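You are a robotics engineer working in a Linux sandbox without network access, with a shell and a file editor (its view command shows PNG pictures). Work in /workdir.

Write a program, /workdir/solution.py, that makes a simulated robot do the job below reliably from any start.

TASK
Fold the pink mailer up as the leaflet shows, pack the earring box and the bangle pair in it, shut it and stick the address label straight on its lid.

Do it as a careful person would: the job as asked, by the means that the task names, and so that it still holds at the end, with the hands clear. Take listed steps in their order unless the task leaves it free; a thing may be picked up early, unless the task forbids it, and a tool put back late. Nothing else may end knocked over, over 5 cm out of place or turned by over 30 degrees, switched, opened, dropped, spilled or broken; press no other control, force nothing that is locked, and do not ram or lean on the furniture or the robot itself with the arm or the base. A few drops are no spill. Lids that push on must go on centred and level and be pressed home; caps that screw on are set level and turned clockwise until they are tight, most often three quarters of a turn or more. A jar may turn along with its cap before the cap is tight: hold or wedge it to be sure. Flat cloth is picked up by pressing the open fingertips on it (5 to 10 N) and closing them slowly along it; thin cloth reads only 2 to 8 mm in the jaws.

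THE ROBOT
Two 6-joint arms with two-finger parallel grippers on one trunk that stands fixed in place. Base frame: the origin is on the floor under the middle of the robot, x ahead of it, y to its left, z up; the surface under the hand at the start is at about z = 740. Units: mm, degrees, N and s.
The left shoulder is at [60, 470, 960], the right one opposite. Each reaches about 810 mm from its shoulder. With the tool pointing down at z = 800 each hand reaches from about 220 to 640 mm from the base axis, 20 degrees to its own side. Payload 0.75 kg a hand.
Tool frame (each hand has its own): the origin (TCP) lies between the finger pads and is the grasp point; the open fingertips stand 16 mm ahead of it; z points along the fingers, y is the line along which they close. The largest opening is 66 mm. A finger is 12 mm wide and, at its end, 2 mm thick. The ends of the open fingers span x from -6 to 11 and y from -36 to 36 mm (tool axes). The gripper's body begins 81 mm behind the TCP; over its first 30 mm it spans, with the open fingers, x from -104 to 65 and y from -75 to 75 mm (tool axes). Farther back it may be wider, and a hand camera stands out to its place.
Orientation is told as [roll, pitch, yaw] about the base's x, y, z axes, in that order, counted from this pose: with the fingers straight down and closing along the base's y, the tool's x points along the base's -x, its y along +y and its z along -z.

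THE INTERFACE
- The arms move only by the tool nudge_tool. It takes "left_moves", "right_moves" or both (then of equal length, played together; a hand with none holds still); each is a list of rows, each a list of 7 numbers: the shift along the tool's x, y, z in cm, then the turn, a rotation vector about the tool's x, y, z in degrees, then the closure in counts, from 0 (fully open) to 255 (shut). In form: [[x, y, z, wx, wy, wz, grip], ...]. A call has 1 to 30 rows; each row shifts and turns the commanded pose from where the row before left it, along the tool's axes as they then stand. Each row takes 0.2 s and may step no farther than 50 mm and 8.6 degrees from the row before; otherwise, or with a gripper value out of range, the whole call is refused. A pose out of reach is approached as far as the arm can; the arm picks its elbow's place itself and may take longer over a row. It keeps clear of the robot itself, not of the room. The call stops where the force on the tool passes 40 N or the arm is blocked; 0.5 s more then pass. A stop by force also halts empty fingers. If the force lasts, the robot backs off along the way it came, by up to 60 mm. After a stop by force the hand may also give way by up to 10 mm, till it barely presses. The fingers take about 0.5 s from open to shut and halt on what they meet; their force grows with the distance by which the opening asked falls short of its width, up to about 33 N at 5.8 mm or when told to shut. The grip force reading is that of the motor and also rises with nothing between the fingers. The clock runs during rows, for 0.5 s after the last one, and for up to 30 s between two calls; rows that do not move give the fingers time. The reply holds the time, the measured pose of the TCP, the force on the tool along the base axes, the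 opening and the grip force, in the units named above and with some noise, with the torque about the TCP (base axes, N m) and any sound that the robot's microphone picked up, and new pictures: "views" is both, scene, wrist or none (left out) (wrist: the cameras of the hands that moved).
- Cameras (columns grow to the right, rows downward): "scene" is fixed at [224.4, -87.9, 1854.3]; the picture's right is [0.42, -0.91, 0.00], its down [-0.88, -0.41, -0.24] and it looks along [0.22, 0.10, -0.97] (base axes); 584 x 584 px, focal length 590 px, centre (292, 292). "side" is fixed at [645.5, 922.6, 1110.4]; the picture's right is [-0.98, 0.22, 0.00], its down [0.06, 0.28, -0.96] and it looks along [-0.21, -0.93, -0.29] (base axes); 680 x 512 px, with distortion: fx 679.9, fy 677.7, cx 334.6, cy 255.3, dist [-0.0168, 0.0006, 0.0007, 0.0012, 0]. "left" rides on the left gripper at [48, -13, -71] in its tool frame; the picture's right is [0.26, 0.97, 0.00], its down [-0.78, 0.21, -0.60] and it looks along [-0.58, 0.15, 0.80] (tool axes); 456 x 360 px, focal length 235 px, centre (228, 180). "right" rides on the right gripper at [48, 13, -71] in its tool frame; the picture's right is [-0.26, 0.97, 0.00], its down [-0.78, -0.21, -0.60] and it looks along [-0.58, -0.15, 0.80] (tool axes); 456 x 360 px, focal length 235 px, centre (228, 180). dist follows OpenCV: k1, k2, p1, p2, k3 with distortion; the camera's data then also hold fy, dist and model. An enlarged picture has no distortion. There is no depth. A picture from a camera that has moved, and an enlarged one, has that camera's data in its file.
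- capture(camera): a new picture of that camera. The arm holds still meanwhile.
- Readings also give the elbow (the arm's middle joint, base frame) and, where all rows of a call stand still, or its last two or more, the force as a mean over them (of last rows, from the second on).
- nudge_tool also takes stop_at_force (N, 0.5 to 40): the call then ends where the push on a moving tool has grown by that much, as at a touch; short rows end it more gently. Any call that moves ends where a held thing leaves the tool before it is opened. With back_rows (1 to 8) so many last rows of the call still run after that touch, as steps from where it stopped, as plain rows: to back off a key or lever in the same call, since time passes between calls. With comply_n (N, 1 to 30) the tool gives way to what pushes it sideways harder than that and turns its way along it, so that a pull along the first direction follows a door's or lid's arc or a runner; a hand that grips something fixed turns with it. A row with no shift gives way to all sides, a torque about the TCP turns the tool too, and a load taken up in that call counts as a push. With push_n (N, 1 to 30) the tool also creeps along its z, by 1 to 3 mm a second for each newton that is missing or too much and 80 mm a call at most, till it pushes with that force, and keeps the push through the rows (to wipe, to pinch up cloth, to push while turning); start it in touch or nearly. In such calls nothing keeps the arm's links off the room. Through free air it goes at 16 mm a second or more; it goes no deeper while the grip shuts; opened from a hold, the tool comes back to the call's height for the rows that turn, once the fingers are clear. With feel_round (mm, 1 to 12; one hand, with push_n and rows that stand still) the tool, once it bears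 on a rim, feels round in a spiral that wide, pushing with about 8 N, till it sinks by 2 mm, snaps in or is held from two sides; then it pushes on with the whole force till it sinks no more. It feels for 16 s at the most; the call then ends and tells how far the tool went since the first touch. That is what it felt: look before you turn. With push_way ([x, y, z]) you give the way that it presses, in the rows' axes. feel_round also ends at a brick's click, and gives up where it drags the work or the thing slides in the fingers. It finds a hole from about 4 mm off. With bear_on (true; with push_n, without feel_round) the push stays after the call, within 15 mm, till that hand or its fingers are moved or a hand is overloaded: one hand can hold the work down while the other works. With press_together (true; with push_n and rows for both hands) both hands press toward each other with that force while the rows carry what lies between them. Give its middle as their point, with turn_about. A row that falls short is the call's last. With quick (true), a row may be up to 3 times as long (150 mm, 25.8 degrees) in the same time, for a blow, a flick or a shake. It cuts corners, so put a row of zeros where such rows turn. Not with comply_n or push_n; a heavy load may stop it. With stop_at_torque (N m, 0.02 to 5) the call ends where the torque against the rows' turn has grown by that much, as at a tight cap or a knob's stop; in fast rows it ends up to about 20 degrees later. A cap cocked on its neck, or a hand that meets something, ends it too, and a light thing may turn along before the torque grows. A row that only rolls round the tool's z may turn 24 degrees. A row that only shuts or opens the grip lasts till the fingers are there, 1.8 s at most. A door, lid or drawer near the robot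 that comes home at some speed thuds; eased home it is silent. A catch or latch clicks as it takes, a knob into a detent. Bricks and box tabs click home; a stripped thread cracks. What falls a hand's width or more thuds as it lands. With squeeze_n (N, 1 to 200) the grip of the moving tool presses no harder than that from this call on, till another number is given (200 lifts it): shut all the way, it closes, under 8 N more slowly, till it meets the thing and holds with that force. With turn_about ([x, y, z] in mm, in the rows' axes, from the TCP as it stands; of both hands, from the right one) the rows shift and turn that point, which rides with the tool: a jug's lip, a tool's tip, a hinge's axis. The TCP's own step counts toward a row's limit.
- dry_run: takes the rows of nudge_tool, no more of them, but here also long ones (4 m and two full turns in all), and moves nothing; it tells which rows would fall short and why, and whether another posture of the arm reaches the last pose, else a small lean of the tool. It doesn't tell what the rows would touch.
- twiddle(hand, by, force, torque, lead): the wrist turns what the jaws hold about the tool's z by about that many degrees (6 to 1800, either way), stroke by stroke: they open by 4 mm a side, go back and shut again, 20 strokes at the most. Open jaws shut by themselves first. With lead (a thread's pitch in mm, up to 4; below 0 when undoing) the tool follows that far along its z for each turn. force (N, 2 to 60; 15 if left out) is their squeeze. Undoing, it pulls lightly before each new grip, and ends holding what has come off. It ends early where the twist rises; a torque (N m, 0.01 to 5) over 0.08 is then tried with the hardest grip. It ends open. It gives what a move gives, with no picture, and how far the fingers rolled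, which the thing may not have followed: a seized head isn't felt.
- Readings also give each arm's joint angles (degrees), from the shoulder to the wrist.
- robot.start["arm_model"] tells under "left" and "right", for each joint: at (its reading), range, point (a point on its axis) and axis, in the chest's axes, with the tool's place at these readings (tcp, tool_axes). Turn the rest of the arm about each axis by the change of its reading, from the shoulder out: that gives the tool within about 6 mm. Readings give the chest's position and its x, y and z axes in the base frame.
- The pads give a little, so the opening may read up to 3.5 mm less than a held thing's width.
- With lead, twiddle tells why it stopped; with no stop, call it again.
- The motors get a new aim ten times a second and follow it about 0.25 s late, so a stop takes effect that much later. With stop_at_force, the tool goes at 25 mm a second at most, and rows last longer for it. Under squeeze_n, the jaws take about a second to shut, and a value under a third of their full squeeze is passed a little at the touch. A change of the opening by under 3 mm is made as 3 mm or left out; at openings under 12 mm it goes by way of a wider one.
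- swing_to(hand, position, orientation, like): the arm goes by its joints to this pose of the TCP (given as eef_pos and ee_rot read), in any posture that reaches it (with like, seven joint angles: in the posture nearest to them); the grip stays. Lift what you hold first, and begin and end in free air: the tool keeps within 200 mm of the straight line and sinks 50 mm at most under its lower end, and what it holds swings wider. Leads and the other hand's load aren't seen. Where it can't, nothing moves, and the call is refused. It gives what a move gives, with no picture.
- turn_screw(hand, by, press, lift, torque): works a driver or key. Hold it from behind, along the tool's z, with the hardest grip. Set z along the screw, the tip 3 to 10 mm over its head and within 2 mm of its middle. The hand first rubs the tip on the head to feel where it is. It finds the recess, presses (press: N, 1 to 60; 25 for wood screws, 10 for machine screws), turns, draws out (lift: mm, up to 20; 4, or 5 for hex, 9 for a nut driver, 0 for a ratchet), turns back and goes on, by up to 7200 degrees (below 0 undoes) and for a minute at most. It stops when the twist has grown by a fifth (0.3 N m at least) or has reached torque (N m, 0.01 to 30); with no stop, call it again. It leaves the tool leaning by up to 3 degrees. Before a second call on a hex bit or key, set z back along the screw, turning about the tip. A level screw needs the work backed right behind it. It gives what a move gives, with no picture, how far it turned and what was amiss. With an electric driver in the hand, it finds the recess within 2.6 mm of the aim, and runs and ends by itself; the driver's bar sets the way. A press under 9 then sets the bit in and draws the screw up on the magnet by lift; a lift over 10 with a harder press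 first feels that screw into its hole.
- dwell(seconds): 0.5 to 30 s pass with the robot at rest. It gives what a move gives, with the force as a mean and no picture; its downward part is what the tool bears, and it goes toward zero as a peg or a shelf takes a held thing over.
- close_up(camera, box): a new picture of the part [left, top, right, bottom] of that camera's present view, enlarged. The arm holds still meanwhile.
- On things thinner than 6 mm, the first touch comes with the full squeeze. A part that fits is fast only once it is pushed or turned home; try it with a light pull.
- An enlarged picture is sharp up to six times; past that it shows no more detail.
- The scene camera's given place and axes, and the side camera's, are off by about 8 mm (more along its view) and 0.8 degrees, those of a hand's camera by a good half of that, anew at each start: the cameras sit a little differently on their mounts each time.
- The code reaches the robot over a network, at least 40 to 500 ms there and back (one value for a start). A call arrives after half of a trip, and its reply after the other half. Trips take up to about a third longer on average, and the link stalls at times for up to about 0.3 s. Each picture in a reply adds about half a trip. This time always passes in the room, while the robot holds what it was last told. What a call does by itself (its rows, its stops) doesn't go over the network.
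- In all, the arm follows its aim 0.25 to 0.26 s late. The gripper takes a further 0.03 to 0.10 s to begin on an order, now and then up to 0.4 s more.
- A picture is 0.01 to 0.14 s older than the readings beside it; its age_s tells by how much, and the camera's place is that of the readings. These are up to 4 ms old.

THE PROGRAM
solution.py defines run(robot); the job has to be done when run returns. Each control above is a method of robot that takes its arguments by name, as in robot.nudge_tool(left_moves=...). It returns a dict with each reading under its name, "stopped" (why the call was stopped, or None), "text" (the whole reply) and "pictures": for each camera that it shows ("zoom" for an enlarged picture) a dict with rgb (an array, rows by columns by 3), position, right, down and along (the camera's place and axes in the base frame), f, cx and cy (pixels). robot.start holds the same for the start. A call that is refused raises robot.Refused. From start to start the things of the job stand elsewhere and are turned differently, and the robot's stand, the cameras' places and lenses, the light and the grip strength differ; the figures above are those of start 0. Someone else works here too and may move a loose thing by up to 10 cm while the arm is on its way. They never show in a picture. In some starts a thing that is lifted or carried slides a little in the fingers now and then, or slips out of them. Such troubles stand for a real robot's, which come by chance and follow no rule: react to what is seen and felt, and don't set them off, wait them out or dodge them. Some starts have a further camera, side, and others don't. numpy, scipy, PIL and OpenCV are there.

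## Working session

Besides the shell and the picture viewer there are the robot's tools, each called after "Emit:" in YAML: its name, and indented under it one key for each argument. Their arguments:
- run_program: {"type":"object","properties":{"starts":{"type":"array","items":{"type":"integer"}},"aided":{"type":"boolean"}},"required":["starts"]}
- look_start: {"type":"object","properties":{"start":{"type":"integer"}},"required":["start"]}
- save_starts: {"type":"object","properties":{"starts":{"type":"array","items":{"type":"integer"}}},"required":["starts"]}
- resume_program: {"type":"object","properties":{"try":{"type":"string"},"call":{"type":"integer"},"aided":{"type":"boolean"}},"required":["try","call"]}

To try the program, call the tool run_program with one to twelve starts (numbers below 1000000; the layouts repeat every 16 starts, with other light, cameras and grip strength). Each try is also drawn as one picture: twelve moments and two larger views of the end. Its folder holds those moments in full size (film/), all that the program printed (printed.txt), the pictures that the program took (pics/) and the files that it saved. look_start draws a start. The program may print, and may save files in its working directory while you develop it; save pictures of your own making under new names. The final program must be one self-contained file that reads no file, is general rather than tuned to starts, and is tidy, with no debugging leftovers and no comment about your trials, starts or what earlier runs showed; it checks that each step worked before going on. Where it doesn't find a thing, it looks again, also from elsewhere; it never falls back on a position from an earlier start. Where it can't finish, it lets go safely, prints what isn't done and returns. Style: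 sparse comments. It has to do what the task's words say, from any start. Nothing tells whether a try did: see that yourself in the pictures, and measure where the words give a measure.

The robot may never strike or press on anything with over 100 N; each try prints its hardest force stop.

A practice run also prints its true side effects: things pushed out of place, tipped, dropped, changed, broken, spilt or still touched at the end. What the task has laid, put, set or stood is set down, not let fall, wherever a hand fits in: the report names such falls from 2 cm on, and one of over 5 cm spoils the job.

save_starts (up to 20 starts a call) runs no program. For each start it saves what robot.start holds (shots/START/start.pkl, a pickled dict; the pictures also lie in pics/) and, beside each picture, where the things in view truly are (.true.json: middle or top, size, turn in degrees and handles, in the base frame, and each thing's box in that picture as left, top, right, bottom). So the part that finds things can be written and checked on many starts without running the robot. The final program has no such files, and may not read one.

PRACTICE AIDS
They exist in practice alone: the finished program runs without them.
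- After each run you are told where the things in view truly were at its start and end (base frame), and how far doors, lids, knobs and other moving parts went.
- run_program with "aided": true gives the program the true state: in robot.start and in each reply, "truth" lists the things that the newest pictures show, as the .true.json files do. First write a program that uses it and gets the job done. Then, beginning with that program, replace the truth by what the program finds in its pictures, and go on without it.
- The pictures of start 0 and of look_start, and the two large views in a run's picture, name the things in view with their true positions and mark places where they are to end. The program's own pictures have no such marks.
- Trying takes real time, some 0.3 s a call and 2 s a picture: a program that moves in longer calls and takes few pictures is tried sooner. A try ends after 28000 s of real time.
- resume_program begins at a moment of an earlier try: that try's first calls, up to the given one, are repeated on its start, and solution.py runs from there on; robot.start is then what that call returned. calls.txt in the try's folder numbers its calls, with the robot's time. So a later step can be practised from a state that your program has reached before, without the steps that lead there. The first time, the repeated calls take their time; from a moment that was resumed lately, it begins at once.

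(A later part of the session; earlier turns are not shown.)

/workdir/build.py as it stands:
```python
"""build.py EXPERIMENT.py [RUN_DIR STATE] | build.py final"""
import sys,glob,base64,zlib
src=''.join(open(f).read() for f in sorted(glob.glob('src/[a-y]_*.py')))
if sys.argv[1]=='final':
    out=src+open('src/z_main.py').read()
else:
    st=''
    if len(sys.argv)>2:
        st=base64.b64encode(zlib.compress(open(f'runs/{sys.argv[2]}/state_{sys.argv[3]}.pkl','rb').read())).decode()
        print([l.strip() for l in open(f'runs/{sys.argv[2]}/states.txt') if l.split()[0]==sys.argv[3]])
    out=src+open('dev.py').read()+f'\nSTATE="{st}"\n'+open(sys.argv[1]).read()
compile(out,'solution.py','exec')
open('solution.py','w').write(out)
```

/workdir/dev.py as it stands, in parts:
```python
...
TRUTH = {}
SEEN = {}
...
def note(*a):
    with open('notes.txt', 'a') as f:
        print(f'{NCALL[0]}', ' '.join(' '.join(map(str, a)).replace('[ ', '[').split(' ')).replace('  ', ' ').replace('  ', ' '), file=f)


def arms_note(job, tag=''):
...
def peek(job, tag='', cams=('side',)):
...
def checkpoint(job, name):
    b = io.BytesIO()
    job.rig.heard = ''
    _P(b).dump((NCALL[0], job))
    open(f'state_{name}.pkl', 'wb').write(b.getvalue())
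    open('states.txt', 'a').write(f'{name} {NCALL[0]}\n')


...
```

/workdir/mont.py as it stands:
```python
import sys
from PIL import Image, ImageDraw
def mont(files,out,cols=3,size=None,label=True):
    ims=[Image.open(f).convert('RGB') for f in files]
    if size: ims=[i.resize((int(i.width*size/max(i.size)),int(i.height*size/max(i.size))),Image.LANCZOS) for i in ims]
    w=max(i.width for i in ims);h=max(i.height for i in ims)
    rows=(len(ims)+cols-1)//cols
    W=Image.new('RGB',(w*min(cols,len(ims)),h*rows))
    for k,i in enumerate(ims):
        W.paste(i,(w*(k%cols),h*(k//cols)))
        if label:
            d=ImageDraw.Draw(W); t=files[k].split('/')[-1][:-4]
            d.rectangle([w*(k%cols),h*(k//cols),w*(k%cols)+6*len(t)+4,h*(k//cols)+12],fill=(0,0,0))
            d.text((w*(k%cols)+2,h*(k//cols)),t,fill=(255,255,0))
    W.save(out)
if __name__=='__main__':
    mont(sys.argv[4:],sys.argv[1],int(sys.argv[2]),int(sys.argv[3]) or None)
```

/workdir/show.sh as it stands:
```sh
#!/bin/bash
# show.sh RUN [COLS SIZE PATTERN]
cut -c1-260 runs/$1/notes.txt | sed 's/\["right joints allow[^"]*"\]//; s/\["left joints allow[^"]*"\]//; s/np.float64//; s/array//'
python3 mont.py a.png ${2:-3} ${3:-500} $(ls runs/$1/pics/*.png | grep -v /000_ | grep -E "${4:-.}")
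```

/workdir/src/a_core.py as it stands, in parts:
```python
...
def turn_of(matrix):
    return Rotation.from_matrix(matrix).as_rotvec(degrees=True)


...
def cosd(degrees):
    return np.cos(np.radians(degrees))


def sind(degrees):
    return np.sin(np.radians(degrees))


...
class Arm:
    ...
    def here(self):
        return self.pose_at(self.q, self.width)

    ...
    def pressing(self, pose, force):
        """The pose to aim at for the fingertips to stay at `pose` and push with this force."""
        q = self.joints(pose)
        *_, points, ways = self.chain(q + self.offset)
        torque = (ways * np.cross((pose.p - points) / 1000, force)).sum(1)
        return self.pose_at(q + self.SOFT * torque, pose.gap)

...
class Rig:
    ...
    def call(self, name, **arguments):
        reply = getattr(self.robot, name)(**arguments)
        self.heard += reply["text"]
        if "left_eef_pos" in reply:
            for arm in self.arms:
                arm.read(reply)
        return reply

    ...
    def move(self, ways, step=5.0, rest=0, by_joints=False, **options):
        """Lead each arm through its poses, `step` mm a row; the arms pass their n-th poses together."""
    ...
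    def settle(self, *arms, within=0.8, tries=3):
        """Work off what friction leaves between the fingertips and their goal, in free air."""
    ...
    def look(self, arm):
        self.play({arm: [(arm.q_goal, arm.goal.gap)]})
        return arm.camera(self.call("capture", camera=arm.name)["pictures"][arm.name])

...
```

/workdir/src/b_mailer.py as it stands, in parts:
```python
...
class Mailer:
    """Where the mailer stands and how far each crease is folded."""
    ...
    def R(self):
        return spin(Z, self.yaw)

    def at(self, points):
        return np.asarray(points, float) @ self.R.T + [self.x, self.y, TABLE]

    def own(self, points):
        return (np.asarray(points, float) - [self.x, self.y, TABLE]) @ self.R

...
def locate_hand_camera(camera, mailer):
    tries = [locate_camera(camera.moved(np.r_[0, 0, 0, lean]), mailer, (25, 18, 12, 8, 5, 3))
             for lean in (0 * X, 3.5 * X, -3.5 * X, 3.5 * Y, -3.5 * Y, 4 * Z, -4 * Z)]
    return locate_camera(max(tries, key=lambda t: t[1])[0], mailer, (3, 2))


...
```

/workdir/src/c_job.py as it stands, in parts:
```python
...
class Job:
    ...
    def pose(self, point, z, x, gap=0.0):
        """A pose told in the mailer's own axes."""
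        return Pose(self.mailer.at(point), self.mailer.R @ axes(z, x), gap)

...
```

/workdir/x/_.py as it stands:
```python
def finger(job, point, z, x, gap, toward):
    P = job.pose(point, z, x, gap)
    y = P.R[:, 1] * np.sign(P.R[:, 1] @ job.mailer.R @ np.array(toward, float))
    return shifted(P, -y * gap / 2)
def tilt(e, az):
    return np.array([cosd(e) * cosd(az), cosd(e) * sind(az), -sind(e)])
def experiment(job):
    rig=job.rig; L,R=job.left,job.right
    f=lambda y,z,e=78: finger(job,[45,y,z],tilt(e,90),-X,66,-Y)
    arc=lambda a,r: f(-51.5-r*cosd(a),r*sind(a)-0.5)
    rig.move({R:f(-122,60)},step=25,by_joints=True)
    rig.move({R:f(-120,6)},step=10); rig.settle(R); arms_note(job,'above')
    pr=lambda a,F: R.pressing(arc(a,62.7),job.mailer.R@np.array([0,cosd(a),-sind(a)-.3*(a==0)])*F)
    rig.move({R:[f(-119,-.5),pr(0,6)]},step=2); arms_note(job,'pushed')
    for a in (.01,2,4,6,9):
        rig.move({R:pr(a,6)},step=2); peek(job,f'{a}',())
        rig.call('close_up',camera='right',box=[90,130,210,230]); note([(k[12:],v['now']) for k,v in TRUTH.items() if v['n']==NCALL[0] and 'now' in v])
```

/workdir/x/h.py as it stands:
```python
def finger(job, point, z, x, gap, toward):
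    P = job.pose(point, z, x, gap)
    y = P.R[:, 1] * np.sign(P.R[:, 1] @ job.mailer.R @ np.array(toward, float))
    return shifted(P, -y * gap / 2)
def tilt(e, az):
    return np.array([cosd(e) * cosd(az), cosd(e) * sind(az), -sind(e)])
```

View /workdir/a.png

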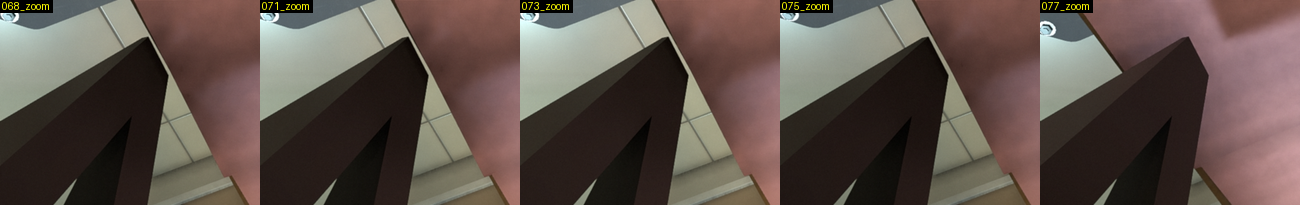

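```bash
cd /workdir && cat >> x/h.py <<'E'
def refind_flat(job, arm):
    cam = job.rig.look(arm); m = job.mailer
    seen, n = locate_hand_camera(cam, m)
    dR = cam.R @ seen.R.T; p = dR @ (m.at([0, 0, 0]) - seen.p) + cam.p
    job.mailer = Mailer(p[0], p[1], m.yaw + turn_of(dR)[2]); note('refound', n, m.own(p), turn_of(dR))
E
cat > x/e4.py <<'E'
def experiment(job):
    rig=job.rig; L,R=job.left,job.right
    hold=lambda y,z: job.pose([-55,y,z],tilt(60,0),-X,66)
    rig.move({L:hold(15,60),R:job.pose([60,0,120],-Z,-X,66)},step=25,by_joints=True)
    rig.move({L:hold(15,10)},step=10); rig.settle(L)
    rig.move({L:[hold(15,3),L.pressing(hold(15,3),-10*Z),L.pressing(hold(40,3),-10*Z+3*job.mailer.R[:,1]),L.pressing(hold(40,3),-14*Z)]},step=3); arms_note(job,'dragged')
    job.mailer=Mailer(*job.mailer.at([0,25,0])[:2],job.mailer.yaw); refind_flat(job,R)
    checkpoint(job,'down')
    f=lambda y,z,e=78: finger(job,[45,y,z],tilt(e,90),-X,66,-Y)
    arc=lambda a,r: f(-51.5-r*cosd(a),r*sind(a)-0.5)
    rig.move({R:f(-122,60)},step=25,by_joints=True)
    rig.move({R:f(-120,6)},step=10); rig.settle(R); arms_note(job,'above')
    pr=lambda a,F: R.pressing(arc(a,62.7),job.mailer.R@np.array([0,cosd(a),-sind(a)-.3*(a==0)])*F)
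    rig.move({R:[f(-119,-.5),pr(0,6)]},step=2); arms_note(job,'pushed')
    rig.move({R:[pr(10,6),pr(20,6)]},step=3); peek(job,'20',('right',))
    if TRUTH['pink mailer front wall']['now']<5: return
    rig.move({R:[pr(30,5),pr(40,3),pr(50,1)]},step=3); peek(job,'50',('right',))
    rig.move({R:f(-112,42)},step=3); peek(job,'rel',('right',))
    checkpoint(job,'half')
    for y in (-70,-53,-40,-28):
        rig.move({R:f(y,42)},step=5); peek(job,f'y{y}',('right',))
        rig.move({R:f(y-32,42)},step=5); peek(job,'rel',('right',))
    rig.call('dwell',seconds=20); peek(job,'later',('right','scene'))
E
cat x/h.py x/e4.py > x/_.py; python3 build.py x/_.py 006_start3 survey
```

```text
['survey 39']
```

Emit:
resume_program:
  try: "006_start3"
  call: 39
  aided: true

```text
start 3: the program ran to its end; ended at 86 s after 16 calls; force stops 0; side effects: mailer is still touched; mailer back is still touched; picture: runs/013_start3/film.png
truly, at the start (base frame, mm): pink mailer middle [362.0, 34.0, 741.0], turned -92.0 degrees; earring box middle [585.0, 383.0, 760.0], turned -49.0 degrees; pink mailer inside top [366.0, 33.0, 743.0], turned -92.0 degrees; bangle pair middle [499.0, 322.0, 761.0], turned -55.0 degrees; address label middle [447.0, -332.0, 815.0], turned -85.0 degrees; pink mailer left inner wall middle [369.0, 217.0, 741.0], turned to -0.0 degrees (shut 90.0, open 0.0); pink mailer left wall top middle [368.0, 183.0, 741.0], turned to -0.0 degrees (shut 90.0, open 0.0); pink mailer left outer wall middle [366.0, 148.0, 741.0], turned to -0.0 degrees (shut 90.0, open 0.0); pink mailer left front ear middle [284.0, 139.0, 741.0], turned to -0.0 degrees (shut 90.0, open 0.0); pink mailer left back ear middle [447.0, 133.0, 741.0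], turned to 0.0 degrees (shut 90.0, open 0.0); pink mailer left lid wing middle [530.0, 122.0, 741.0], turned to 0.0 degrees (shut 90.0, open 0.0); pink mailer front wall middle [279.0, 37.0, 741.0], turned to 0.0 degrees (shut 90.0, open 0.0); pink mailer right front ear middle [277.0, -66.0, 741.0], turned to -0.0 degrees (shut 90.0, open 0.0); pink mailer back wall middle [445.0, 30.0, 741.0], turned to -0.0 degrees (shut 90.0, open 0.0); order board middle [540.0, 351.0, 745.0], turned -55.0 degrees; pink mailer right outer wall middle [358.0, -81.0, 741.0], turned to -0.0 degrees (shut 90.0, open 0.0)
truly, at the end (base frame, mm): pink mailer middle [379.0, 25.0, 741.0], turned -92.0 degrees; earring box middle [585.0, 383.0, 760.0], turned -49.0 degrees; pink mailer inside top [383.0, 25.0, 743.0], turned -92.0 degrees; bangle pair middle [499.0, 322.0, 761.0], turned -55.0 degrees; address label middle [447.0, -332.0, 815.0], turned -85.0 degrees; pink mailer left outer wall middle [382.0, 140.0, 741.0], turned to 0.0 degrees (shut 90.0, open 0.0); pink mailer right front ear middle [295.0, -76.0, 742.0], turned to -0.0 degrees (shut 90.0, open 0.0); pink mailer front wall middle [297.0, 27.0, 742.0], turned to -0.0 degrees (shut 90.0, open 0.0); pink mailer left back ear middle [463.0, 125.0, 742.0], turned to 0.1 degrees (shut 90.0, open 0.0); pink mailer left wall top middle [383.0, 175.0, 742.0], turned to -0.0 degrees (shut 90.0, open 0.0); pink mailer back wall middle [462.0, 22.0, 741.0], turned to 0.0 degrees (shut 90.0, open 0.0); pink mailer right outer wall middle [376.0, -90.0, 742.0], turned to 0.0 degrees (shut 90.0, open 0.0); pink mailer left front ear middle [300.0, 129.0, 741.0], turned to 0.0 degrees (shut 90.0, open 0.0); pink mailer right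 wall top middle [375.0, -125.0, 742.0], turned to -0.0 degrees (shut 90.0, open 0.0); pink mailer left inner wall middle [384.0, 208.0, 742.0], turned to -0.0 degrees (shut 90.0, open 0.0); pink mailer right inner wall middle [374.0, -159.0, 742.0], turned to -0.0 degrees (shut 90.0, open 0.0)
truly, parts that move: pink mailer left inner wall turns from 90 (shut) to 0 (open) degrees: -0 at the start, -0 to -0 on the way, -0 at the end; pink mailer left wall top turns from 90 (shut) to 0 (open) degrees: -0 at the start, -0 to -0 on the way, -0 at the end; pink mailer left outer wall turns from 90 (shut) to 0 (open) degrees: -0 at the start, -0 to -0 on the way, 0 at the end; pink mailer left front ear turns from 90 (shut) to 0 (open) degrees: -0 at the start, -0 to -0 on the way, 0 at the end; pink mailer left back ear turns from 90 (shut) to 0 (open) degrees: 0 at the start, 0 to 0.1 on the way, 0.1 at the end; pink mailer left lid wing turns from 90 (shut) to 0 (open) degrees: 0 at the start, 0 to 0 on the way, 0 at the end; pink mailer front wall turns from 90 (shut) to 0 (open) degrees: 0 at the start, 0 to 0.1 on the way, -0 at the end; pink mailer right front ear turns from 90 (shut) to 0 (open) degrees: -0 at the start, -0 to -0 on the way, -0 at the end
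```

```bash
cd /workdir && ./show.sh 013_start3 6 260
```

```text
45 dragged L [-48.9 33.5 4.8] miss [15.6 4.8 22. ] w 65.7 F [1 -2 22] | R [59.8 -0.8 121.8] miss [-0.2 -0.8 1.8] w 65.9 F [2 -1 1] 
47 refound 137 [9.1 -8.5 -1.8] [-0.7 0.3 -0.7]
52 above R [45.7 -87.4 13.9] miss [0.7 0.3 1. ] w 65.9 F [-3 1 -2] 
53 pushed R [45.6 -82.8 7.2] miss [-5.9 -17. 1.2] w 65.9 F [3 -7 5] 
54 20 L [-58. 17.5 4.9] miss [15.7 6.2 22.1] w 65.7 F [0 -2 22] | R [53.1 -59. 27.6] miss [1.5 4.1 0.7] w 65.9 F [0 0 -2] 
55  truth: | [-1.4 7.6 1. ] 1 0
```

View /workdir/a.png

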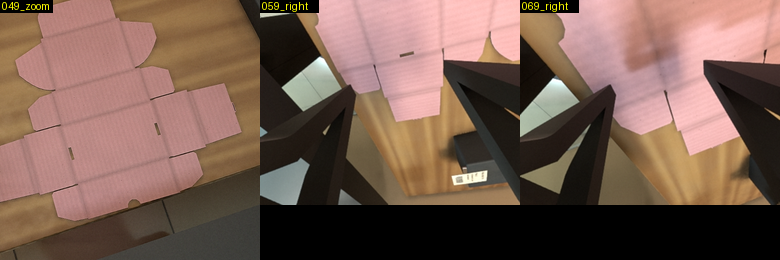

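```bash
cd /workdir && cat runs/013_start3/states.txt; cat > x/e4.py <<'E'
def experiment(job):
    rig=job.rig; L,R=job.left,job.right
    f=lambda y,z,e=78: finger(job,[45,y,z],tilt(e,90),-X,66,-Y)
    arc=lambda a,r: f(-51.5-r*cosd(a),r*sind(a)-0.5)
    rig.move({R:f(-122,60)},step=25,by_joints=True)
    rig.move({R:f(-120,6)},step=10); rig.settle(R); arms_note(job,'above')
    pr=lambda a,F: R.pressing(arc(a,62.7),job.mailer.R@np.array([0,cosd(a),-sind(a)-.3*(a==0)])*F)
    rig.move({R:[f(-119,-.5),pr(0,6)]},step=2); arms_note(job,'pushed')
    for a in (.01,2,3,4,6,9):
        rig.move({R:pr(a,6)},step=2); SEEN.clear(); SEEN['left']=L.here.p; SEEN['leftw']=L.width; arms_note(job,f'{a}')
        rig.call('close_up',camera='right',box=[90,130,210,230]); note(TRUTH['pink mailer front wall']['now'])
E
cat x/h.py x/e4.py > x/_.py; python3 build.py x/_.py 013_start3 down
```

```text
down 47
end 55
['down 47']
```

Emit:
resume_program:
  try: "013_start3"
  call: 47
  aided: true

```text
start 3: the program ran to its end; ended at 91 s after 18 calls; force stops 0; side effects: mailer is still touched; mailer front is still touched; mailer back is still touched; picture: runs/014_start3/film.png
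truly, at the start (base frame, mm): pink mailer middle [362.0, 34.0, 741.0], turned -92.0 degrees; earring box middle [585.0, 383.0, 760.0], turned -49.0 degrees; pink mailer inside top [366.0, 33.0, 743.0], turned -92.0 degrees; bangle pair middle [499.0, 322.0, 761.0], turned -55.0 degrees; address label middle [447.0, -332.0, 815.0], turned -85.0 degrees; pink mailer left inner wall middle [369.0, 217.0, 741.0], turned to -0.0 degrees (shut 90.0, open 0.0); pink mailer left wall top middle [368.0, 183.0, 741.0], turned to -0.0 degrees (shut 90.0, open 0.0); pink mailer left outer wall middle [366.0, 148.0, 741.0], turned to -0.0 degrees (shut 90.0, open 0.0); pink mailer left front ear middle [284.0, 139.0, 741.0], turned to -0.0 degrees (shut 90.0, open 0.0); pink mailer left back ear middle [447.0, 133.0, 741.0], turned to 0.0 degrees (shut 90.0, open 0.0); pink mailer left lid wing middle [530.0, 122.0, 741.0], turned to 0.0 degrees (shut 90.0, open 0.0); pink mailer front wall middle [279.0, 37.0, 741.0], turned to 0.0 degrees (shut 90.0, open 0.0); pink mailer right front ear middle [277.0, -66.0, 741.0], turned to -0.0 degrees (shut 90.0, open 0.0); pink mailer back wall middle [445.0, 30.0, 741.0], turned to -0.0 degrees (shut 90.0, open 0.0); order board middle [540.0, 351.0, 745.0], turned -55.0 degrees; pink mailer right outer wall middle [358.0, -81.0, 741.0], turned to -0.0 degrees (shut 90.0, open 0.0)
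truly, at the end (base frame, mm): pink mailer middle [378.0, 25.0, 741.0], turned -92.0 degrees; earring box middle [585.0, 383.0, 760.0], turned -49.0 degrees; pink mailer inside top [382.0, 25.0, 743.0], turned -92.0 degrees; bangle pair middle [499.0, 322.0, 761.0], turned -55.0 degrees; address label middle [447.0, -332.0, 815.0], turned -85.0 degrees; pink mailer front wall middle [296.0, 29.0, 744.0], turned to 5.5 degrees (shut 90.0, open 0.0); pink mailer right front ear middle [293.0, -74.0, 744.0], turned to -0.0 degrees (shut 90.0, open 0.0); pink mailer left outer wall middle [383.0, 140.0, 742.0], turned to 0.0 degrees (shut 90.0, open 0.0); pink mailer left back ear middle [464.0, 125.0, 742.0], turned to 0.1 degrees (shut 90.0, open 0.0); pink mailer left wall top middle [384.0, 175.0, 742.0], turned to -0.0 degrees (shut 90.0, open 0.0); pink mailer back wall middle [461.0, 22.0, 741.0], turned to 0.0 degrees (shut 90.0, open 0.0); pink mailer left front ear middle [301.0, 131.0, 744.0], turned to 0.0 degrees (shut 90.0, open 0.0); pink mailer right outer wall middle [374.0, -90.0, 742.0], turned to 0.5 degrees (shut 90.0, open 0.0); pink mailer left inner wall middle [385.0, 209.0, 742.0], turned to -0.0 degrees (shut 90.0, open 0.0); pink mailer right wall top middle [373.0, -124.0, 742.0], turned to -0.0 degrees (shut 90.0, open 0.0); pink mailer left lid wing middle [546.0, 114.0, 742.0], turned to 0.0 degrees (shut 90.0, open 0.0)
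truly, parts that move: pink mailer left inner wall turns from 90 (shut) to 0 (open) degrees: -0 at the start, -0 to -0 on the way, -0 at the end; pink mailer left wall top turns from 90 (shut) to 0 (open) degrees: -0 at the start, -0 to -0 on the way, -0 at the end; pink mailer left outer wall turns from 90 (shut) to 0 (open) degrees: -0 at the start, -0 to -0 on the way, 0 at the end; pink mailer left front ear turns from 90 (shut) to 0 (open) degrees: -0 at the start, -0 to -0 on the way, 0 at the end; pink mailer left back ear turns from 90 (shut) to 0 (open) degrees: 0 at the start, 0 to 0.1 on the way, 0.1 at the end; pink mailer left lid wing turns from 90 (shut) to 0 (open) degrees: 0 at the start, 0 to 0 on the way, 0 at the end; pink mailer front wall turns from 90 (shut) to 0 (open) degrees: 0 at the start, 0 to 5.5 on the way, 5.5 at the end; pink mailer right front ear turns from 90 (shut) to 0 (open) degrees: -0 at the start, -0 to -0 on the way, -0 at the end
```

```bash
cd /workdir && ./show.sh 014_start3 6 260 zoom
```

```text
52 above L [-58.3 16.6 4.9] miss [15.4 5.3 22.1] w 65.7 F [-1 -2 22] | R [44.8 -89. 12.4] miss [-0.2 -1.3 -0.5] w 65.9 F [-4 1 -2] 
53 pushed R [44.6 -82.9 7.2] miss [-6.9 -17.1 1.2] w 65.9 F [6 -9 6] 
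54 0.01 R [45.3 -82.1 7.7] miss [-4.6 -16.9 -0.9] w 65.9 F [3 -5 -2] 
55 0.5
56 2 R [45.6 -82. 7.8] miss [-4.5 -16.8 -2.6] w 65.9 F [1 -5 -1] 
57 0.7
58 3 R [45.7 -81.4 8.2] miss [-4.5 -16.2 -3.2] w 65.9 F [1 -4 -2] 
59 0.9
60 4 R [46. -81.3 8.3] miss [-4.3 -16.2 -4.1] w 65.9 F [0 -4 -2] 
61 1.2
62 6 R [46.1 -81.2 9.8] miss [-4.4 -16.1 -4.4] w 65.9 F [-1 -5 -3] 
63 2.6
64 9 R [46.2 -80.9 13.3] miss [-4.6 -16. -3.7] w 65.9 F [-1 -4 -3] 
65 5.4
```

View /workdir/a.png

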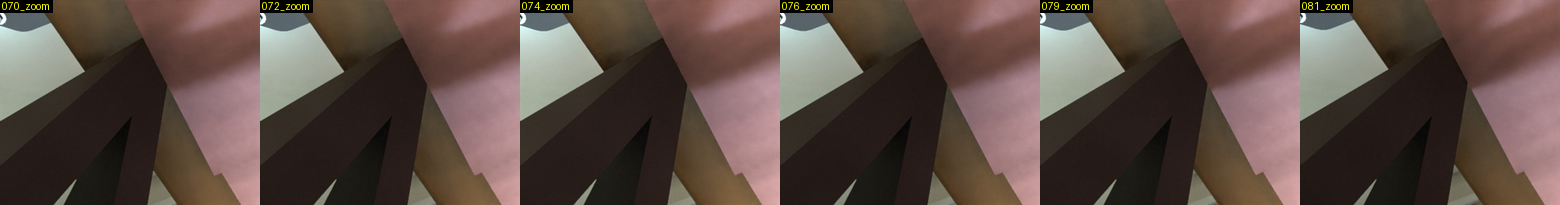

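```bash
cd /workdir && cat > x/e4.py <<'E'
def experiment(job):
    rig=job.rig; L,R=job.left,job.right
    f=lambda y,z,e=78: finger(job,[45,y,z],tilt(e,90),-X,66,-Y)
    arc=lambda a,r: f(-51.5-r*cosd(a),r*sind(a)-0.5)
    pr=lambda a,F: R.pressing(arc(a,62.7),job.mailer.R@np.array([0,cosd(a),-sind(a)-.3*(a==0)])*F)
    for a,F in ((14,6),(20,6),(27,6),(35,5),(45,4),(55,2)):
        rig.move({R:pr(a,F)},step=2); peek(job,f'{a}',('right',))
        if TRUTH['pink mailer front wall']['now']<a/2: return
    rig.move({R:f(-112,42)},step=3); peek(job,'rel',('right',))
    checkpoint(job,'half')
    for y in (-70,-53,-40,-28):
        rig.move({R:f(y,42)},step=5); peek(job,f'y{y}',('right',))
        rig.move({R:f(y-32,42)},step=5); peek(job,'rel',('right',))
    rig.call('dwell',seconds=20); peek(job,'later',('right','scene'))
E
cat x/h.py x/e4.py > x/_.py; python3 build.py x/_.py 014_start3 end
```

```text
['end 65']
```

Emit:
resume_program:
  try: "014_start3"
  call: 65
  aided: true

```text
start 3: the program ran to its end; ended at 92 s after 2 calls; force stops 0; side effects: mailer is still touched; mailer back is still touched; picture: runs/015_start3/film.png
truly, at the start (base frame, mm): pink mailer middle [362.0, 34.0, 741.0], turned -92.0 degrees; earring box middle [585.0, 383.0, 760.0], turned -49.0 degrees; pink mailer inside top [366.0, 33.0, 743.0], turned -92.0 degrees; bangle pair middle [499.0, 322.0, 761.0], turned -55.0 degrees; address label middle [447.0, -332.0, 815.0], turned -85.0 degrees; pink mailer left inner wall middle [369.0, 217.0, 741.0], turned to -0.0 degrees (shut 90.0, open 0.0); pink mailer left wall top middle [368.0, 183.0, 741.0], turned to -0.0 degrees (shut 90.0, open 0.0); pink mailer left outer wall middle [366.0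, 148.0, 741.0], turned to -0.0 degrees (shut 90.0, open 0.0); pink mailer left front ear middle [284.0, 139.0, 741.0], turned to -0.0 degrees (shut 90.0, open 0.0); pink mailer left back ear middle [447.0, 133.0, 741.0], turned to 0.0 degrees (shut 90.0, open 0.0); pink mailer left lid wing middle [530.0, 122.0, 741.0], turned to 0.0 degrees (shut 90.0, open 0.0); pink mailer front wall middle [279.0, 37.0, 741.0], turned to 0.0 degrees (shut 90.0, open 0.0); pink mailer right front ear middle [277.0, -66.0, 741.0], turned to -0.0 degrees (shut 90.0, open 0.0); pink mailer back wall middle [445.0, 30.0, 741.0], turned to -0.0 degrees (shut 90.0, open 0.0); order board middle [540.0, 351.0, 745.0], turned -55.0 degrees; pink mailer right outer wall middle [358.0, -81.0, 741.0], turned to -0.0 degrees (shut 90.0, open 0.0)
truly, at the end (base frame, mm): pink mailer middle [379.0, 25.0, 741.0], turned -92.0 degrees; earring box middle [585.0, 383.0, 760.0], turned -49.0 degrees; pink mailer inside top [383.0, 25.0, 743.0], turned -92.0 degrees; bangle pair middle [499.0, 322.0, 761.0], turned -55.0 degrees; address label middle [447.0, -332.0, 815.0], turned -85.0 degrees; pink mailer left outer wall middle [383.0, 140.0, 742.0], turned to 0.0 degrees (shut 90.0, open 0.0); pink mailer right front ear middle [294.0, -75.0, 742.0], turned to -0.0 degrees (shut 90.0, open 0.0); pink mailer front wall middle [296.0, 28.0, 742.0], turned to 0.0 degrees (shut 90.0, open 0.0); pink mailer left back ear middle [464.0, 125.0, 742.0], turned to 0.1 degrees (shut 90.0, open 0.0); pink mailer left wall top middle [384.0, 175.0, 742.0], turned to -0.0 degrees (shut 90.0, open 0.0); pink mailer back wall middle [462.0, 23.0, 741.0], turned to 0.0 degrees (shut 90.0, open 0.0); pink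 mailer right outer wall middle [376.0, -90.0, 742.0], turned to 0.2 degrees (shut 90.0, open 0.0); pink mailer left front ear middle [301.0, 130.0, 742.0], turned to 0.0 degrees (shut 90.0, open 0.0); pink mailer right wall top middle [374.0, -125.0, 742.0], turned to -0.0 degrees (shut 90.0, open 0.0); pink mailer left inner wall middle [385.0, 209.0, 742.0], turned to -0.0 degrees (shut 90.0, open 0.0); pink mailer right inner wall middle [373.0, -159.0, 742.0], turned to -0.0 degrees (shut 90.0, open 0.0)
truly, parts that move: pink mailer left inner wall turns from 90 (shut) to 0 (open) degrees: -0 at the start, -0 to -0 on the way, -0 at the end; pink mailer left wall top turns from 90 (shut) to 0 (open) degrees: -0 at the start, -0 to -0 on the way, -0 at the end; pink mailer left outer wall turns from 90 (shut) to 0 (open) degrees: -0 at the start, -0 to -0 on the way, 0 at the end; pink mailer left front ear turns from 90 (shut) to 0 (open) degrees: -0 at the start, -0 to -0 on the way, 0 at the end; pink mailer left back ear turns from 90 (shut) to 0 (open) degrees: 0 at the start, 0 to 0.1 on the way, 0.1 at the end; pink mailer left lid wing turns from 90 (shut) to 0 (open) degrees: 0 at the start, 0 to 0 on the way, 0 at the end; pink mailer front wall turns from 90 (shut) to 0 (open) degrees: 0 at the start, 0 to 5.4 on the way, 0 at the end; pink mailer right front ear turns from 90 (shut) to 0 (open) degrees: -0 at the start, -0 to -0 on the way, -0 at the end
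```

```bash
cd /workdir && ./show.sh 015_start3 6 260 right
```

```text
66 14 L [-58.4 17.4 4.8] miss [15.3 6.1 22. ] w 65.7 F [0 -2 22] | R [52.3 -64.4 20.1] miss [1.1 -0.1 -1.5] w 65.9 F [1 1 -1] 
67  truth: | [-1.4 7.6 1. ] 1 0
```

View /workdir/a.png

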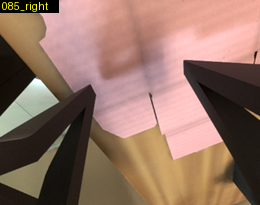

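```bash
cd /workdir && cat > x/e6.py <<'E'
def experiment(job):
    rig=job.rig; L,R=job.left,job.right
    f=lambda x,z,e=65: finger(job,[x,-78,z],tilt(e,180),-Y,66,X)
    arc=lambda a,r: f(80+r*cosd(a),r*sind(a)+0.3)
    pr=lambda a,F: R.pressing(arc(a,46.9),job.mailer.R@np.array([-cosd(a),0,-sind(a)-.3*(a==0)])*F)
    rig.move({R:f(135,60)},step=25,by_joints=True)
    rig.move({R:f(133,6)},step=10); rig.settle(R)
    rig.move({R:[f(132,.3),pr(0,7)]},step=2); arms_note(job,'pushed')
    for a,F in ((12,7),(24,7),(36,6),(48,4)):
        rig.move({R:pr(a,F)},step=2); peek(job,f'{a}',('right',))
        if TRUTH['pink mailer right front ear']['now']<a/3: return
    rig.move({R:f(130,30)},step=3); peek(job,'rel',('right',))
    rig.move({R:f(132,8)},step=3)
    checkpoint(job,'half')
    for x,z in ((95,25),(80,30),(68,28),(58,22)):
        rig.move({R:f(x,z)},step=5); peek(job,f'x{x}',('right',))
        rig.move({R:f(x+30,z)},step=5); peek(job,'rel',('right',))
    rig.call('dwell',seconds=20); peek(job,'later',('right',))
E
cat x/h.py x/e6.py > x/_.py; python3 build.py x/_.py 013_start3 down
```

```text
['down 47']
```

Emit:
resume_program:
  try: "013_start3"
  call: 47
  aided: true

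```text
start 3: the program ran to its end; ended at 89 s after 10 calls; force stops 0; side effects: mailer is still touched; mailer back is still touched; picture: runs/016_start3/film.png
truly, at the start (base frame, mm): pink mailer middle [362.0, 34.0, 741.0], turned -92.0 degrees; earring box middle [585.0, 383.0, 760.0], turned -49.0 degrees; pink mailer inside top [366.0, 33.0, 743.0], turned -92.0 degrees; bangle pair middle [499.0, 322.0, 761.0], turned -55.0 degrees; address label middle [447.0, -332.0, 815.0], turned -85.0 degrees; pink mailer left inner wall middle [369.0, 217.0, 741.0], turned to -0.0 degrees (shut 90.0, open 0.0); pink mailer left wall top middle [368.0, 183.0, 741.0], turned to -0.0 degrees (shut 90.0, open 0.0); pink mailer left outer wall middle [366.0, 148.0, 741.0], turned to -0.0 degrees (shut 90.0, open 0.0); pink mailer left front ear middle [284.0, 139.0, 741.0], turned to -0.0 degrees (shut 90.0, open 0.0); pink mailer left back ear middle [447.0, 133.0, 741.0], turned to 0.0 degrees (shut 90.0, open 0.0); pink mailer left lid wing middle [530.0, 122.0, 741.0], turned to 0.0 degrees (shut 90.0, open 0.0); pink mailer front wall middle [279.0, 37.0, 741.0], turned to 0.0 degrees (shut 90.0, open 0.0); pink mailer right front ear middle [277.0, -66.0, 741.0], turned to -0.0 degrees (shut 90.0, open 0.0); pink mailer back wall middle [445.0, 30.0, 741.0], turned to -0.0 degrees (shut 90.0, open 0.0); order board middle [540.0, 351.0, 745.0], turned -55.0 degrees; pink mailer right outer wall middle [358.0, -81.0, 741.0], turned to -0.0 degrees (shut 90.0, open 0.0)
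truly, at the end (base frame, mm): pink mailer middle [377.0, 26.0, 741.0], turned -93.0 degrees; earring box middle [585.0, 383.0, 760.0], turned -49.0 degrees; pink mailer inside top [381.0, 26.0, 743.0], turned -93.0 degrees; bangle pair middle [499.0, 322.0, 761.0], turned -55.0 degrees; address label middle [447.0, -332.0, 815.0], turned -85.0 degrees; pink mailer right front ear middle [290.0, -72.0, 742.0], turned to 0.0 degrees (shut 90.0, open 0.0); pink mailer left outer wall middle [383.0, 141.0, 742.0], turned to 0.0 degrees (shut 90.0, open 0.0); pink mailer left back ear middle [464.0, 124.0, 742.0], turned to 0.1 degrees (shut 90.0, open 0.0); pink mailer left wall top middle [384.0, 175.0, 742.0], turned to -0.0 degrees (shut 90.0, open 0.0); pink mailer back wall middle [460.0, 22.0, 741.0], turned to 0.0 degrees (shut 90.0, open 0.0); pink mailer right outer wall middle [371.0, -89.0, 742.0], turned to 0.5 degrees (shut 90.0, open 0.0); pink mailer right wall top middle [369.0, -124.0, 742.0], turned to -0.0 degrees (shut 90.0, open 0.0); pink mailer front wall middle [294.0, 30.0, 742.0], turned to 0.0 degrees (shut 90.0, open 0.0); pink mailer left front ear middle [301.0, 132.0, 742.0], turned to 0.0 degrees (shut 90.0, open 0.0); pink mailer left inner wall middle [386.0, 209.0, 742.0], turned to -0.0 degrees (shut 90.0, open 0.0); pink mailer right inner wall middle [367.0, -158.0, 742.0], turned to -0.0 degrees (shut 90.0, open 0.0)
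truly, parts that move: pink mailer left inner wall turns from 90 (shut) to 0 (open) degrees: -0 at the start, -0 to -0 on the way, -0 at the end; pink mailer left wall top turns from 90 (shut) to 0 (open) degrees: -0 at the start, -0 to -0 on the way, -0 at the end; pink mailer left outer wall turns from 90 (shut) to 0 (open) degrees: -0 at the start, -0 to -0 on the way, 0 at the end; pink mailer left front ear turns from 90 (shut) to 0 (open) degrees: -0 at the start, -0 to -0 on the way, 0 at the end; pink mailer left back ear turns from 90 (shut) to 0 (open) degrees: 0 at the start, 0 to 0.1 on the way, 0.1 at the end; pink mailer left lid wing turns from 90 (shut) to 0 (open) degrees: 0 at the start, 0 to 0 on the way, 0 at the end; pink mailer front wall turns from 90 (shut) to 0 (open) degrees: 0 at the start, 0 to 0.1 on the way, 0 at the end; pink mailer right front ear turns from 90 (shut) to 0 (open) degrees: -0 at the start, -0 to 9.4 on the way, 0 at the end
```

```bash
cd /workdir && ./show.sh 016_start3 6 260 right
```

```text
53 pushed L [-58.4 16.6 4.9] miss [15.3 5.3 22.1] w 65.7 F [-1 -2 22] | R [96.6 -78.1 14.7] miss [7.2 3.8 -2.7] w 65.9 F [9 -2 4] 
54 12 R [95.7 -78.5 22.4] miss [7.6 3.1 -5.4] w 65.9 F [6 -1 -3] 
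55  truth: Rfe=9 | [-2.3 5.6 1. ] -0 0
56 24 R [87.9 -81.5 34.6] miss [1. 0.8 -0.3] w 65.9 F [0 -1 -2] 
57  truth: | [-2.3 5.6 1. ] -0 0
```

View /workdir/a.png

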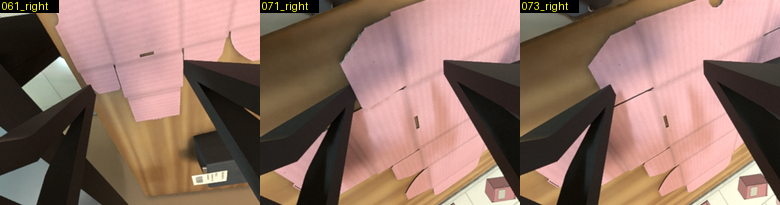

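```bash
cd /workdir && cat > x/e6.py <<'E'
def experiment(job):
    rig=job.rig; L,R=job.left,job.right
    f=lambda y,z,e=78: finger(job,[30,y,z],tilt(e,90),-X,66,-Y)
    arc=lambda a,r: f(-51.5-r*cosd(a),r*sind(a)-0.5)
    pr=lambda a,F: R.pressing(arc(a,62.7),job.mailer.R@np.array([0,cosd(a),-sind(a)-.3*(a==0)])*F)
    rig.move({R:f(-122,60)},step=25,by_joints=True)
    rig.move({R:f(-120,6)},step=10); rig.settle(R)
    rig.move({R:[f(-119,-.5),pr(0,11)]},step=3); arms_note(job,'pushed')
    for a,F in ((6,11),(11,11),(16,11),(22,11),(30,10),(40,8),(50,5)):
        rig.move({R:pr(a,F)},step=2); peek(job,f'{a}',('right',))
        if TRUTH['pink mailer front wall']['now']<a/4: break
    else:
        rig.move({R:f(-112,42)},step=3); peek(job,'rel',('right',))
        checkpoint(job,'half')
        for y in (-70,-53,-40,-28):
            rig.move({R:f(y,42)},step=5); peek(job,f'y{y}',('right',))
            rig.move({R:f(y-32,42)},step=5); peek(job,'rel',('right',))
        rig.call('dwell',seconds=20); peek(job,'later',('right','scene'))
        return
    rig.move({R:f(-112,70)},step=10); refind_flat(job,R)
    f=lambda x,z,e=65: finger(job,[x,-78,z],tilt(e,180),-Y,66,X)
    arc=lambda a,r: f(80+r*cosd(a),r*sind(a)+0.3)
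    pr=lambda a,F: R.pressing(arc(a,46.9),job.mailer.R@np.array([-cosd(a),0,-sind(a)-.3*(a==0)])*F)
    rig.move({R:f(135,60)},step=25,by_joints=True)
    rig.move({R:f(133,6)},step=10); rig.settle(R)
    rig.move({R:[f(132,.3),pr(0,12)]},step=2); arms_note(job,'pushed')
    for a,F in ((10,12),(16,12),(24,12),(36,10),(48,6)):
        rig.move({R:pr(a,F)},step=2); peek(job,f'{a}',('right',))
        if TRUTH['pink mailer right front ear']['now']<a/4: return
    rig.move({R:f(130,30)},step=3); peek(job,'rel',('right',))
    rig.move({R:f(132,8)},step=3)
    checkpoint(job,'half')
    for x,z in ((95,25),(80,30),(68,28),(58,22)):
        rig.move({R:f(x,z)},step=5); peek(job,f'x{x}',('right',))
        rig.move({R:f(x+30,z)},step=5); peek(job,'rel',('right',))
    rig.call('dwell',seconds=20); peek(job,'later',('right',))
E
cat x/h.py x/e6.py > x/_.py; python3 build.py x/_.py 013_start3 down
```

```text
['down 47']
```

Emit:
resume_program:
  try: "013_start3"
  call: 47
  aided: true

```text
start 3: the program ran to its end; ended at 109 s after 28 calls; force stops 0; side effects: mailer is still touched; mailer back is still touched; picture: runs/017_start3/film.png
truly, at the start (base frame, mm): pink mailer middle [362.0, 34.0, 741.0], turned -92.0 degrees; earring box middle [585.0, 383.0, 760.0], turned -49.0 degrees; pink mailer inside top [366.0, 33.0, 743.0], turned -92.0 degrees; bangle pair middle [499.0, 322.0, 761.0], turned -55.0 degrees; address label middle [447.0, -332.0, 815.0], turned -85.0 degrees; pink mailer left inner wall middle [369.0, 217.0, 741.0], turned to -0.0 degrees (shut 90.0, open 0.0); pink mailer left wall top middle [368.0, 183.0, 741.0], turned to -0.0 degrees (shut 90.0, open 0.0); pink mailer left outer wall middle [366.0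, 148.0, 741.0], turned to -0.0 degrees (shut 90.0, open 0.0); pink mailer left front ear middle [284.0, 139.0, 741.0], turned to -0.0 degrees (shut 90.0, open 0.0); pink mailer left back ear middle [447.0, 133.0, 741.0], turned to 0.0 degrees (shut 90.0, open 0.0); pink mailer left lid wing middle [530.0, 122.0, 741.0], turned to 0.0 degrees (shut 90.0, open 0.0); pink mailer front wall middle [279.0, 37.0, 741.0], turned to 0.0 degrees (shut 90.0, open 0.0); pink mailer right front ear middle [277.0, -66.0, 741.0], turned to -0.0 degrees (shut 90.0, open 0.0); pink mailer back wall middle [445.0, 30.0, 741.0], turned to -0.0 degrees (shut 90.0, open 0.0); order board middle [540.0, 351.0, 745.0], turned -55.0 degrees; pink mailer right outer wall middle [358.0, -81.0, 741.0], turned to -0.0 degrees (shut 90.0, open 0.0)
truly, at the end (base frame, mm): pink mailer middle [386.0, 27.0, 741.0], turned -90.0 degrees; earring box middle [585.0, 383.0, 760.0], turned -49.0 degrees; pink mailer inside top [390.0, 27.0, 743.0], turned -90.0 degrees; bangle pair middle [499.0, 322.0, 761.0], turned -55.0 degrees; address label middle [447.0, -332.0, 815.0], turned -85.0 degrees; pink mailer right front ear middle [305.0, -76.0, 743.0], turned to 4.5 degrees (shut 90.0, open 0.0); pink mailer left outer wall middle [385.0, 142.0, 742.0], turned to 0.1 degrees (shut 90.0, open 0.0); pink mailer left back ear middle [467.0, 130.0, 742.0], turned to 0.1 degrees (shut 90.0, open 0.0); pink mailer left wall top middle [385.0, 177.0, 742.0], turned to -0.0 degrees (shut 90.0, open 0.0); pink mailer back wall middle [469.0, 27.0, 741.0], turned to 0.0 degrees (shut 90.0, open 0.0); pink mailer right outer wall middle [386.0, -88.0, 742.0], turned to 0.0 degrees (shut 90.0, open 0.0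); pink mailer front wall middle [303.0, 27.0, 742.0], turned to 0.0 degrees (shut 90.0, open 0.0); pink mailer left front ear middle [304.0, 129.0, 742.0], turned to 0.1 degrees (shut 90.0, open 0.0); pink mailer right wall top middle [386.0, -123.0, 742.0], turned to -0.0 degrees (shut 90.0, open 0.0); pink mailer left inner wall middle [385.0, 211.0, 742.0], turned to -0.0 degrees (shut 90.0, open 0.0); pink mailer right inner wall middle [387.0, -157.0, 742.0], turned to -0.0 degrees (shut 90.0, open 0.0)
truly, parts that move: pink mailer left inner wall turns from 90 (shut) to 0 (open) degrees: -0 at the start, -0 to -0 on the way, -0 at the end; pink mailer left wall top turns from 90 (shut) to 0 (open) degrees: -0 at the start, -0 to -0 on the way, -0 at the end; pink mailer left outer wall turns from 90 (shut) to 0 (open) degrees: -0 at the start, -0 to 0.1 on the way, 0.1 at the end; pink mailer left front ear turns from 90 (shut) to 0 (open) degrees: -0 at the start, -0 to 0.1 on the way, 0.1 at the end; pink mailer left back ear turns from 90 (shut) to 0 (open) degrees: 0 at the start, 0 to 0.1 on the way, 0.1 at the end; pink mailer left lid wing turns from 90 (shut) to 0 (open) degrees: 0 at the start, 0 to 0.1 on the way, 0.1 at the end; pink mailer front wall turns from 90 (shut) to 0 (open) degrees: 0 at the start, 0 to 7.9 on the way, 0 at the end; pink mailer right front ear turns from 90 (shut) to 0 (open) degrees: -0 at the start, -0 to 15.8 on the way, 4.5 at the end
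```

```bash
cd /workdir && ./show.sh 017_start3 7 220 right
```

```text
51 pushed L [-58.3 17. 4.9] miss [15.4 5.7 22.1] w 65.7 F [0 -1 22] | R [30.4 -82.4 6.9] miss [-12.7 -31.6 1.4] w 65.9 F [ 6 -13 8] 
52 6 L [-60.4 21. 5.1] miss [13.4 9.7 22.2] w 65.9 F [2 1 20] | R [36.4 -73.3 9.3] miss [-4.8 -23.6 -5.9] w 65.9 F [1 -7 -2] 
53  truth: F=2 | [-2.7 13.6 1. ] 3 0
54 11 R [36.3 -72.5 13.1] miss [-5.7 -22.8 -6. ] w 65.9 F [0 -7 -3] 
55  truth: F=6 | [-2.7 13.6 1. ] 3 0
56 16 R [36.2 -72.1 15.6] miss [-6.5 -22.8 -7.3] w 65.9 F [0 -6 -4] 
57  truth: F=8 | [-2.7 13.6 1. ] 3 0
58 22 L [-60.9 21.8 5.2] miss [12.8 10.5 22.3] w 65.9 F [3 1 19] | R [37.2 -69. 21.8] miss [-6.2 -20.2 -5.4] w 65.9 F [-1 -2 -2] 
59  truth: | [-2.8 14.6 1. ] 4 0
62 refound 87 [-0.1 8.7 -1.1] [-0.1 0. 3.7]
67 pushed R [95.3 -81.1 14.5] miss [12.5 5.7 -4.3] w 65.9 F [11 -4 4] 
68 10 L [-60.8 16.8 5.1] miss [12.5 9.5 22.3] w 65.9 F [0 1 22] | R [94.4 -82.2 18.9] miss [13.1 3.7 -9.8] w 65.9 F [9 0 -2] 
69  truth: Rfe=6 | [-3.3 6. 1. ] -1 0
70 16 R [93.3 -81.8 23.5] miss [11.8 4.7 -8.2] w 65.9 F [10 -1 -2] 
71  truth: Rfe=11 | [-3.3 6. 1. ] -1 0
72 24 R [92.2 -81.8 27.5] miss [10.9 5.5 -7.7] w 65.9 F [9 0 0] 
73  truth: Rfe=16 | [-3.3 6. 1. ] -1 0
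74 36 R [80.3 -87.9 38.9] miss [-0.9 -1.6 -1.1] w 65.9 F [0 0 -1] 
75  truth: Rfe=4 | [-3.3 6. 1. ] -1 0
```

View /workdir/a.png

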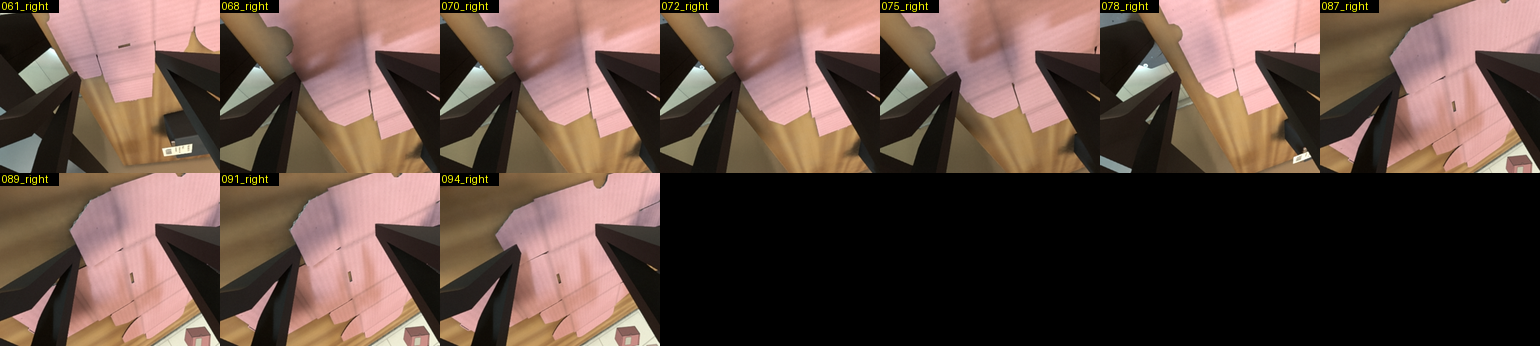

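```bash
cd /workdir && cat > x/e6.py <<'E'
def experiment(job):
    rig=job.rig; L,R=job.left,job.right
    hold=lambda z: job.pose([-10,-75,z],tilt(60,0),-Y,0)
    rig.move({L:hold(60),R:finger(job,[135,-78,60],tilt(75,180),-Y,66,X)},step=25,by_joints=True)
    rig.move({L:hold(10)},step=10); rig.settle(L)
    rig.move({L:[hold(3),L.pressing(hold(3),-16*Z)]},step=2)
    checkpoint(job,'down')
    for e,N,P in ((75,6,20),(62,6,22),(45,10,5),(82,8,20)):
        f=lambda x,z: finger(job,[x,-78,z],tilt(e,180),-Y,66,X)
        arc=lambda a: f(80+46.9*cosd(a),46.9*sind(a)+0.3)
        pr=lambda a,N,T: R.pressing(arc(a),job.mailer.R@(np.array([-cosd(a),0,-sind(a)])*N+np.array([-sind(a),0,cosd(a)])*T))
        rig.move({R:f(133,30)},step=10);rig.move({R:f(133,6)},step=10); rig.settle(R)
        rig.move({R:[f(132,2*cosd(e)-.5),pr(0,N,-1),pr(0,N,-P)]},step=3); arms_note(job,f'pushed {e} {N} {P}')
        for a in (10,18,26,36,48):
            rig.move({R:pr(a,N,min(a/6,3))},step=2.5); peek(job,f'{a}',('right',))
            if TRUTH['pink mailer right front ear']['now']<a/2: break
        else: break
        rig.move({R:[f(110,40),job.pose([115,-78,30],tilt(e,180),-Y,66),f(120,1)._replace(gap=66)]},step=8)
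        rig.move({R:f(125,30)},step=10)
    else: return
    rig.move({R:f(130,30)},step=3); peek(job,'rel',('right',))
    rig.move({R:f(132,8)},step=3)
    checkpoint(job,'half')
    for x,z in ((95,25),(80,30),(68,28),(58,22)):
        rig.move({R:f(x,z)},step=5); peek(job,f'x{x}',('right',))
        rig.move({R:f(x+30,z)},step=5); peek(job,'rel',('right',))
    rig.call('dwell',seconds=20); peek(job,'later',('right',))
E
cat x/h.py x/e6.py > x/_.py; python3 build.py x/_.py 006_start3 survey
```

```text
['survey 39']
```

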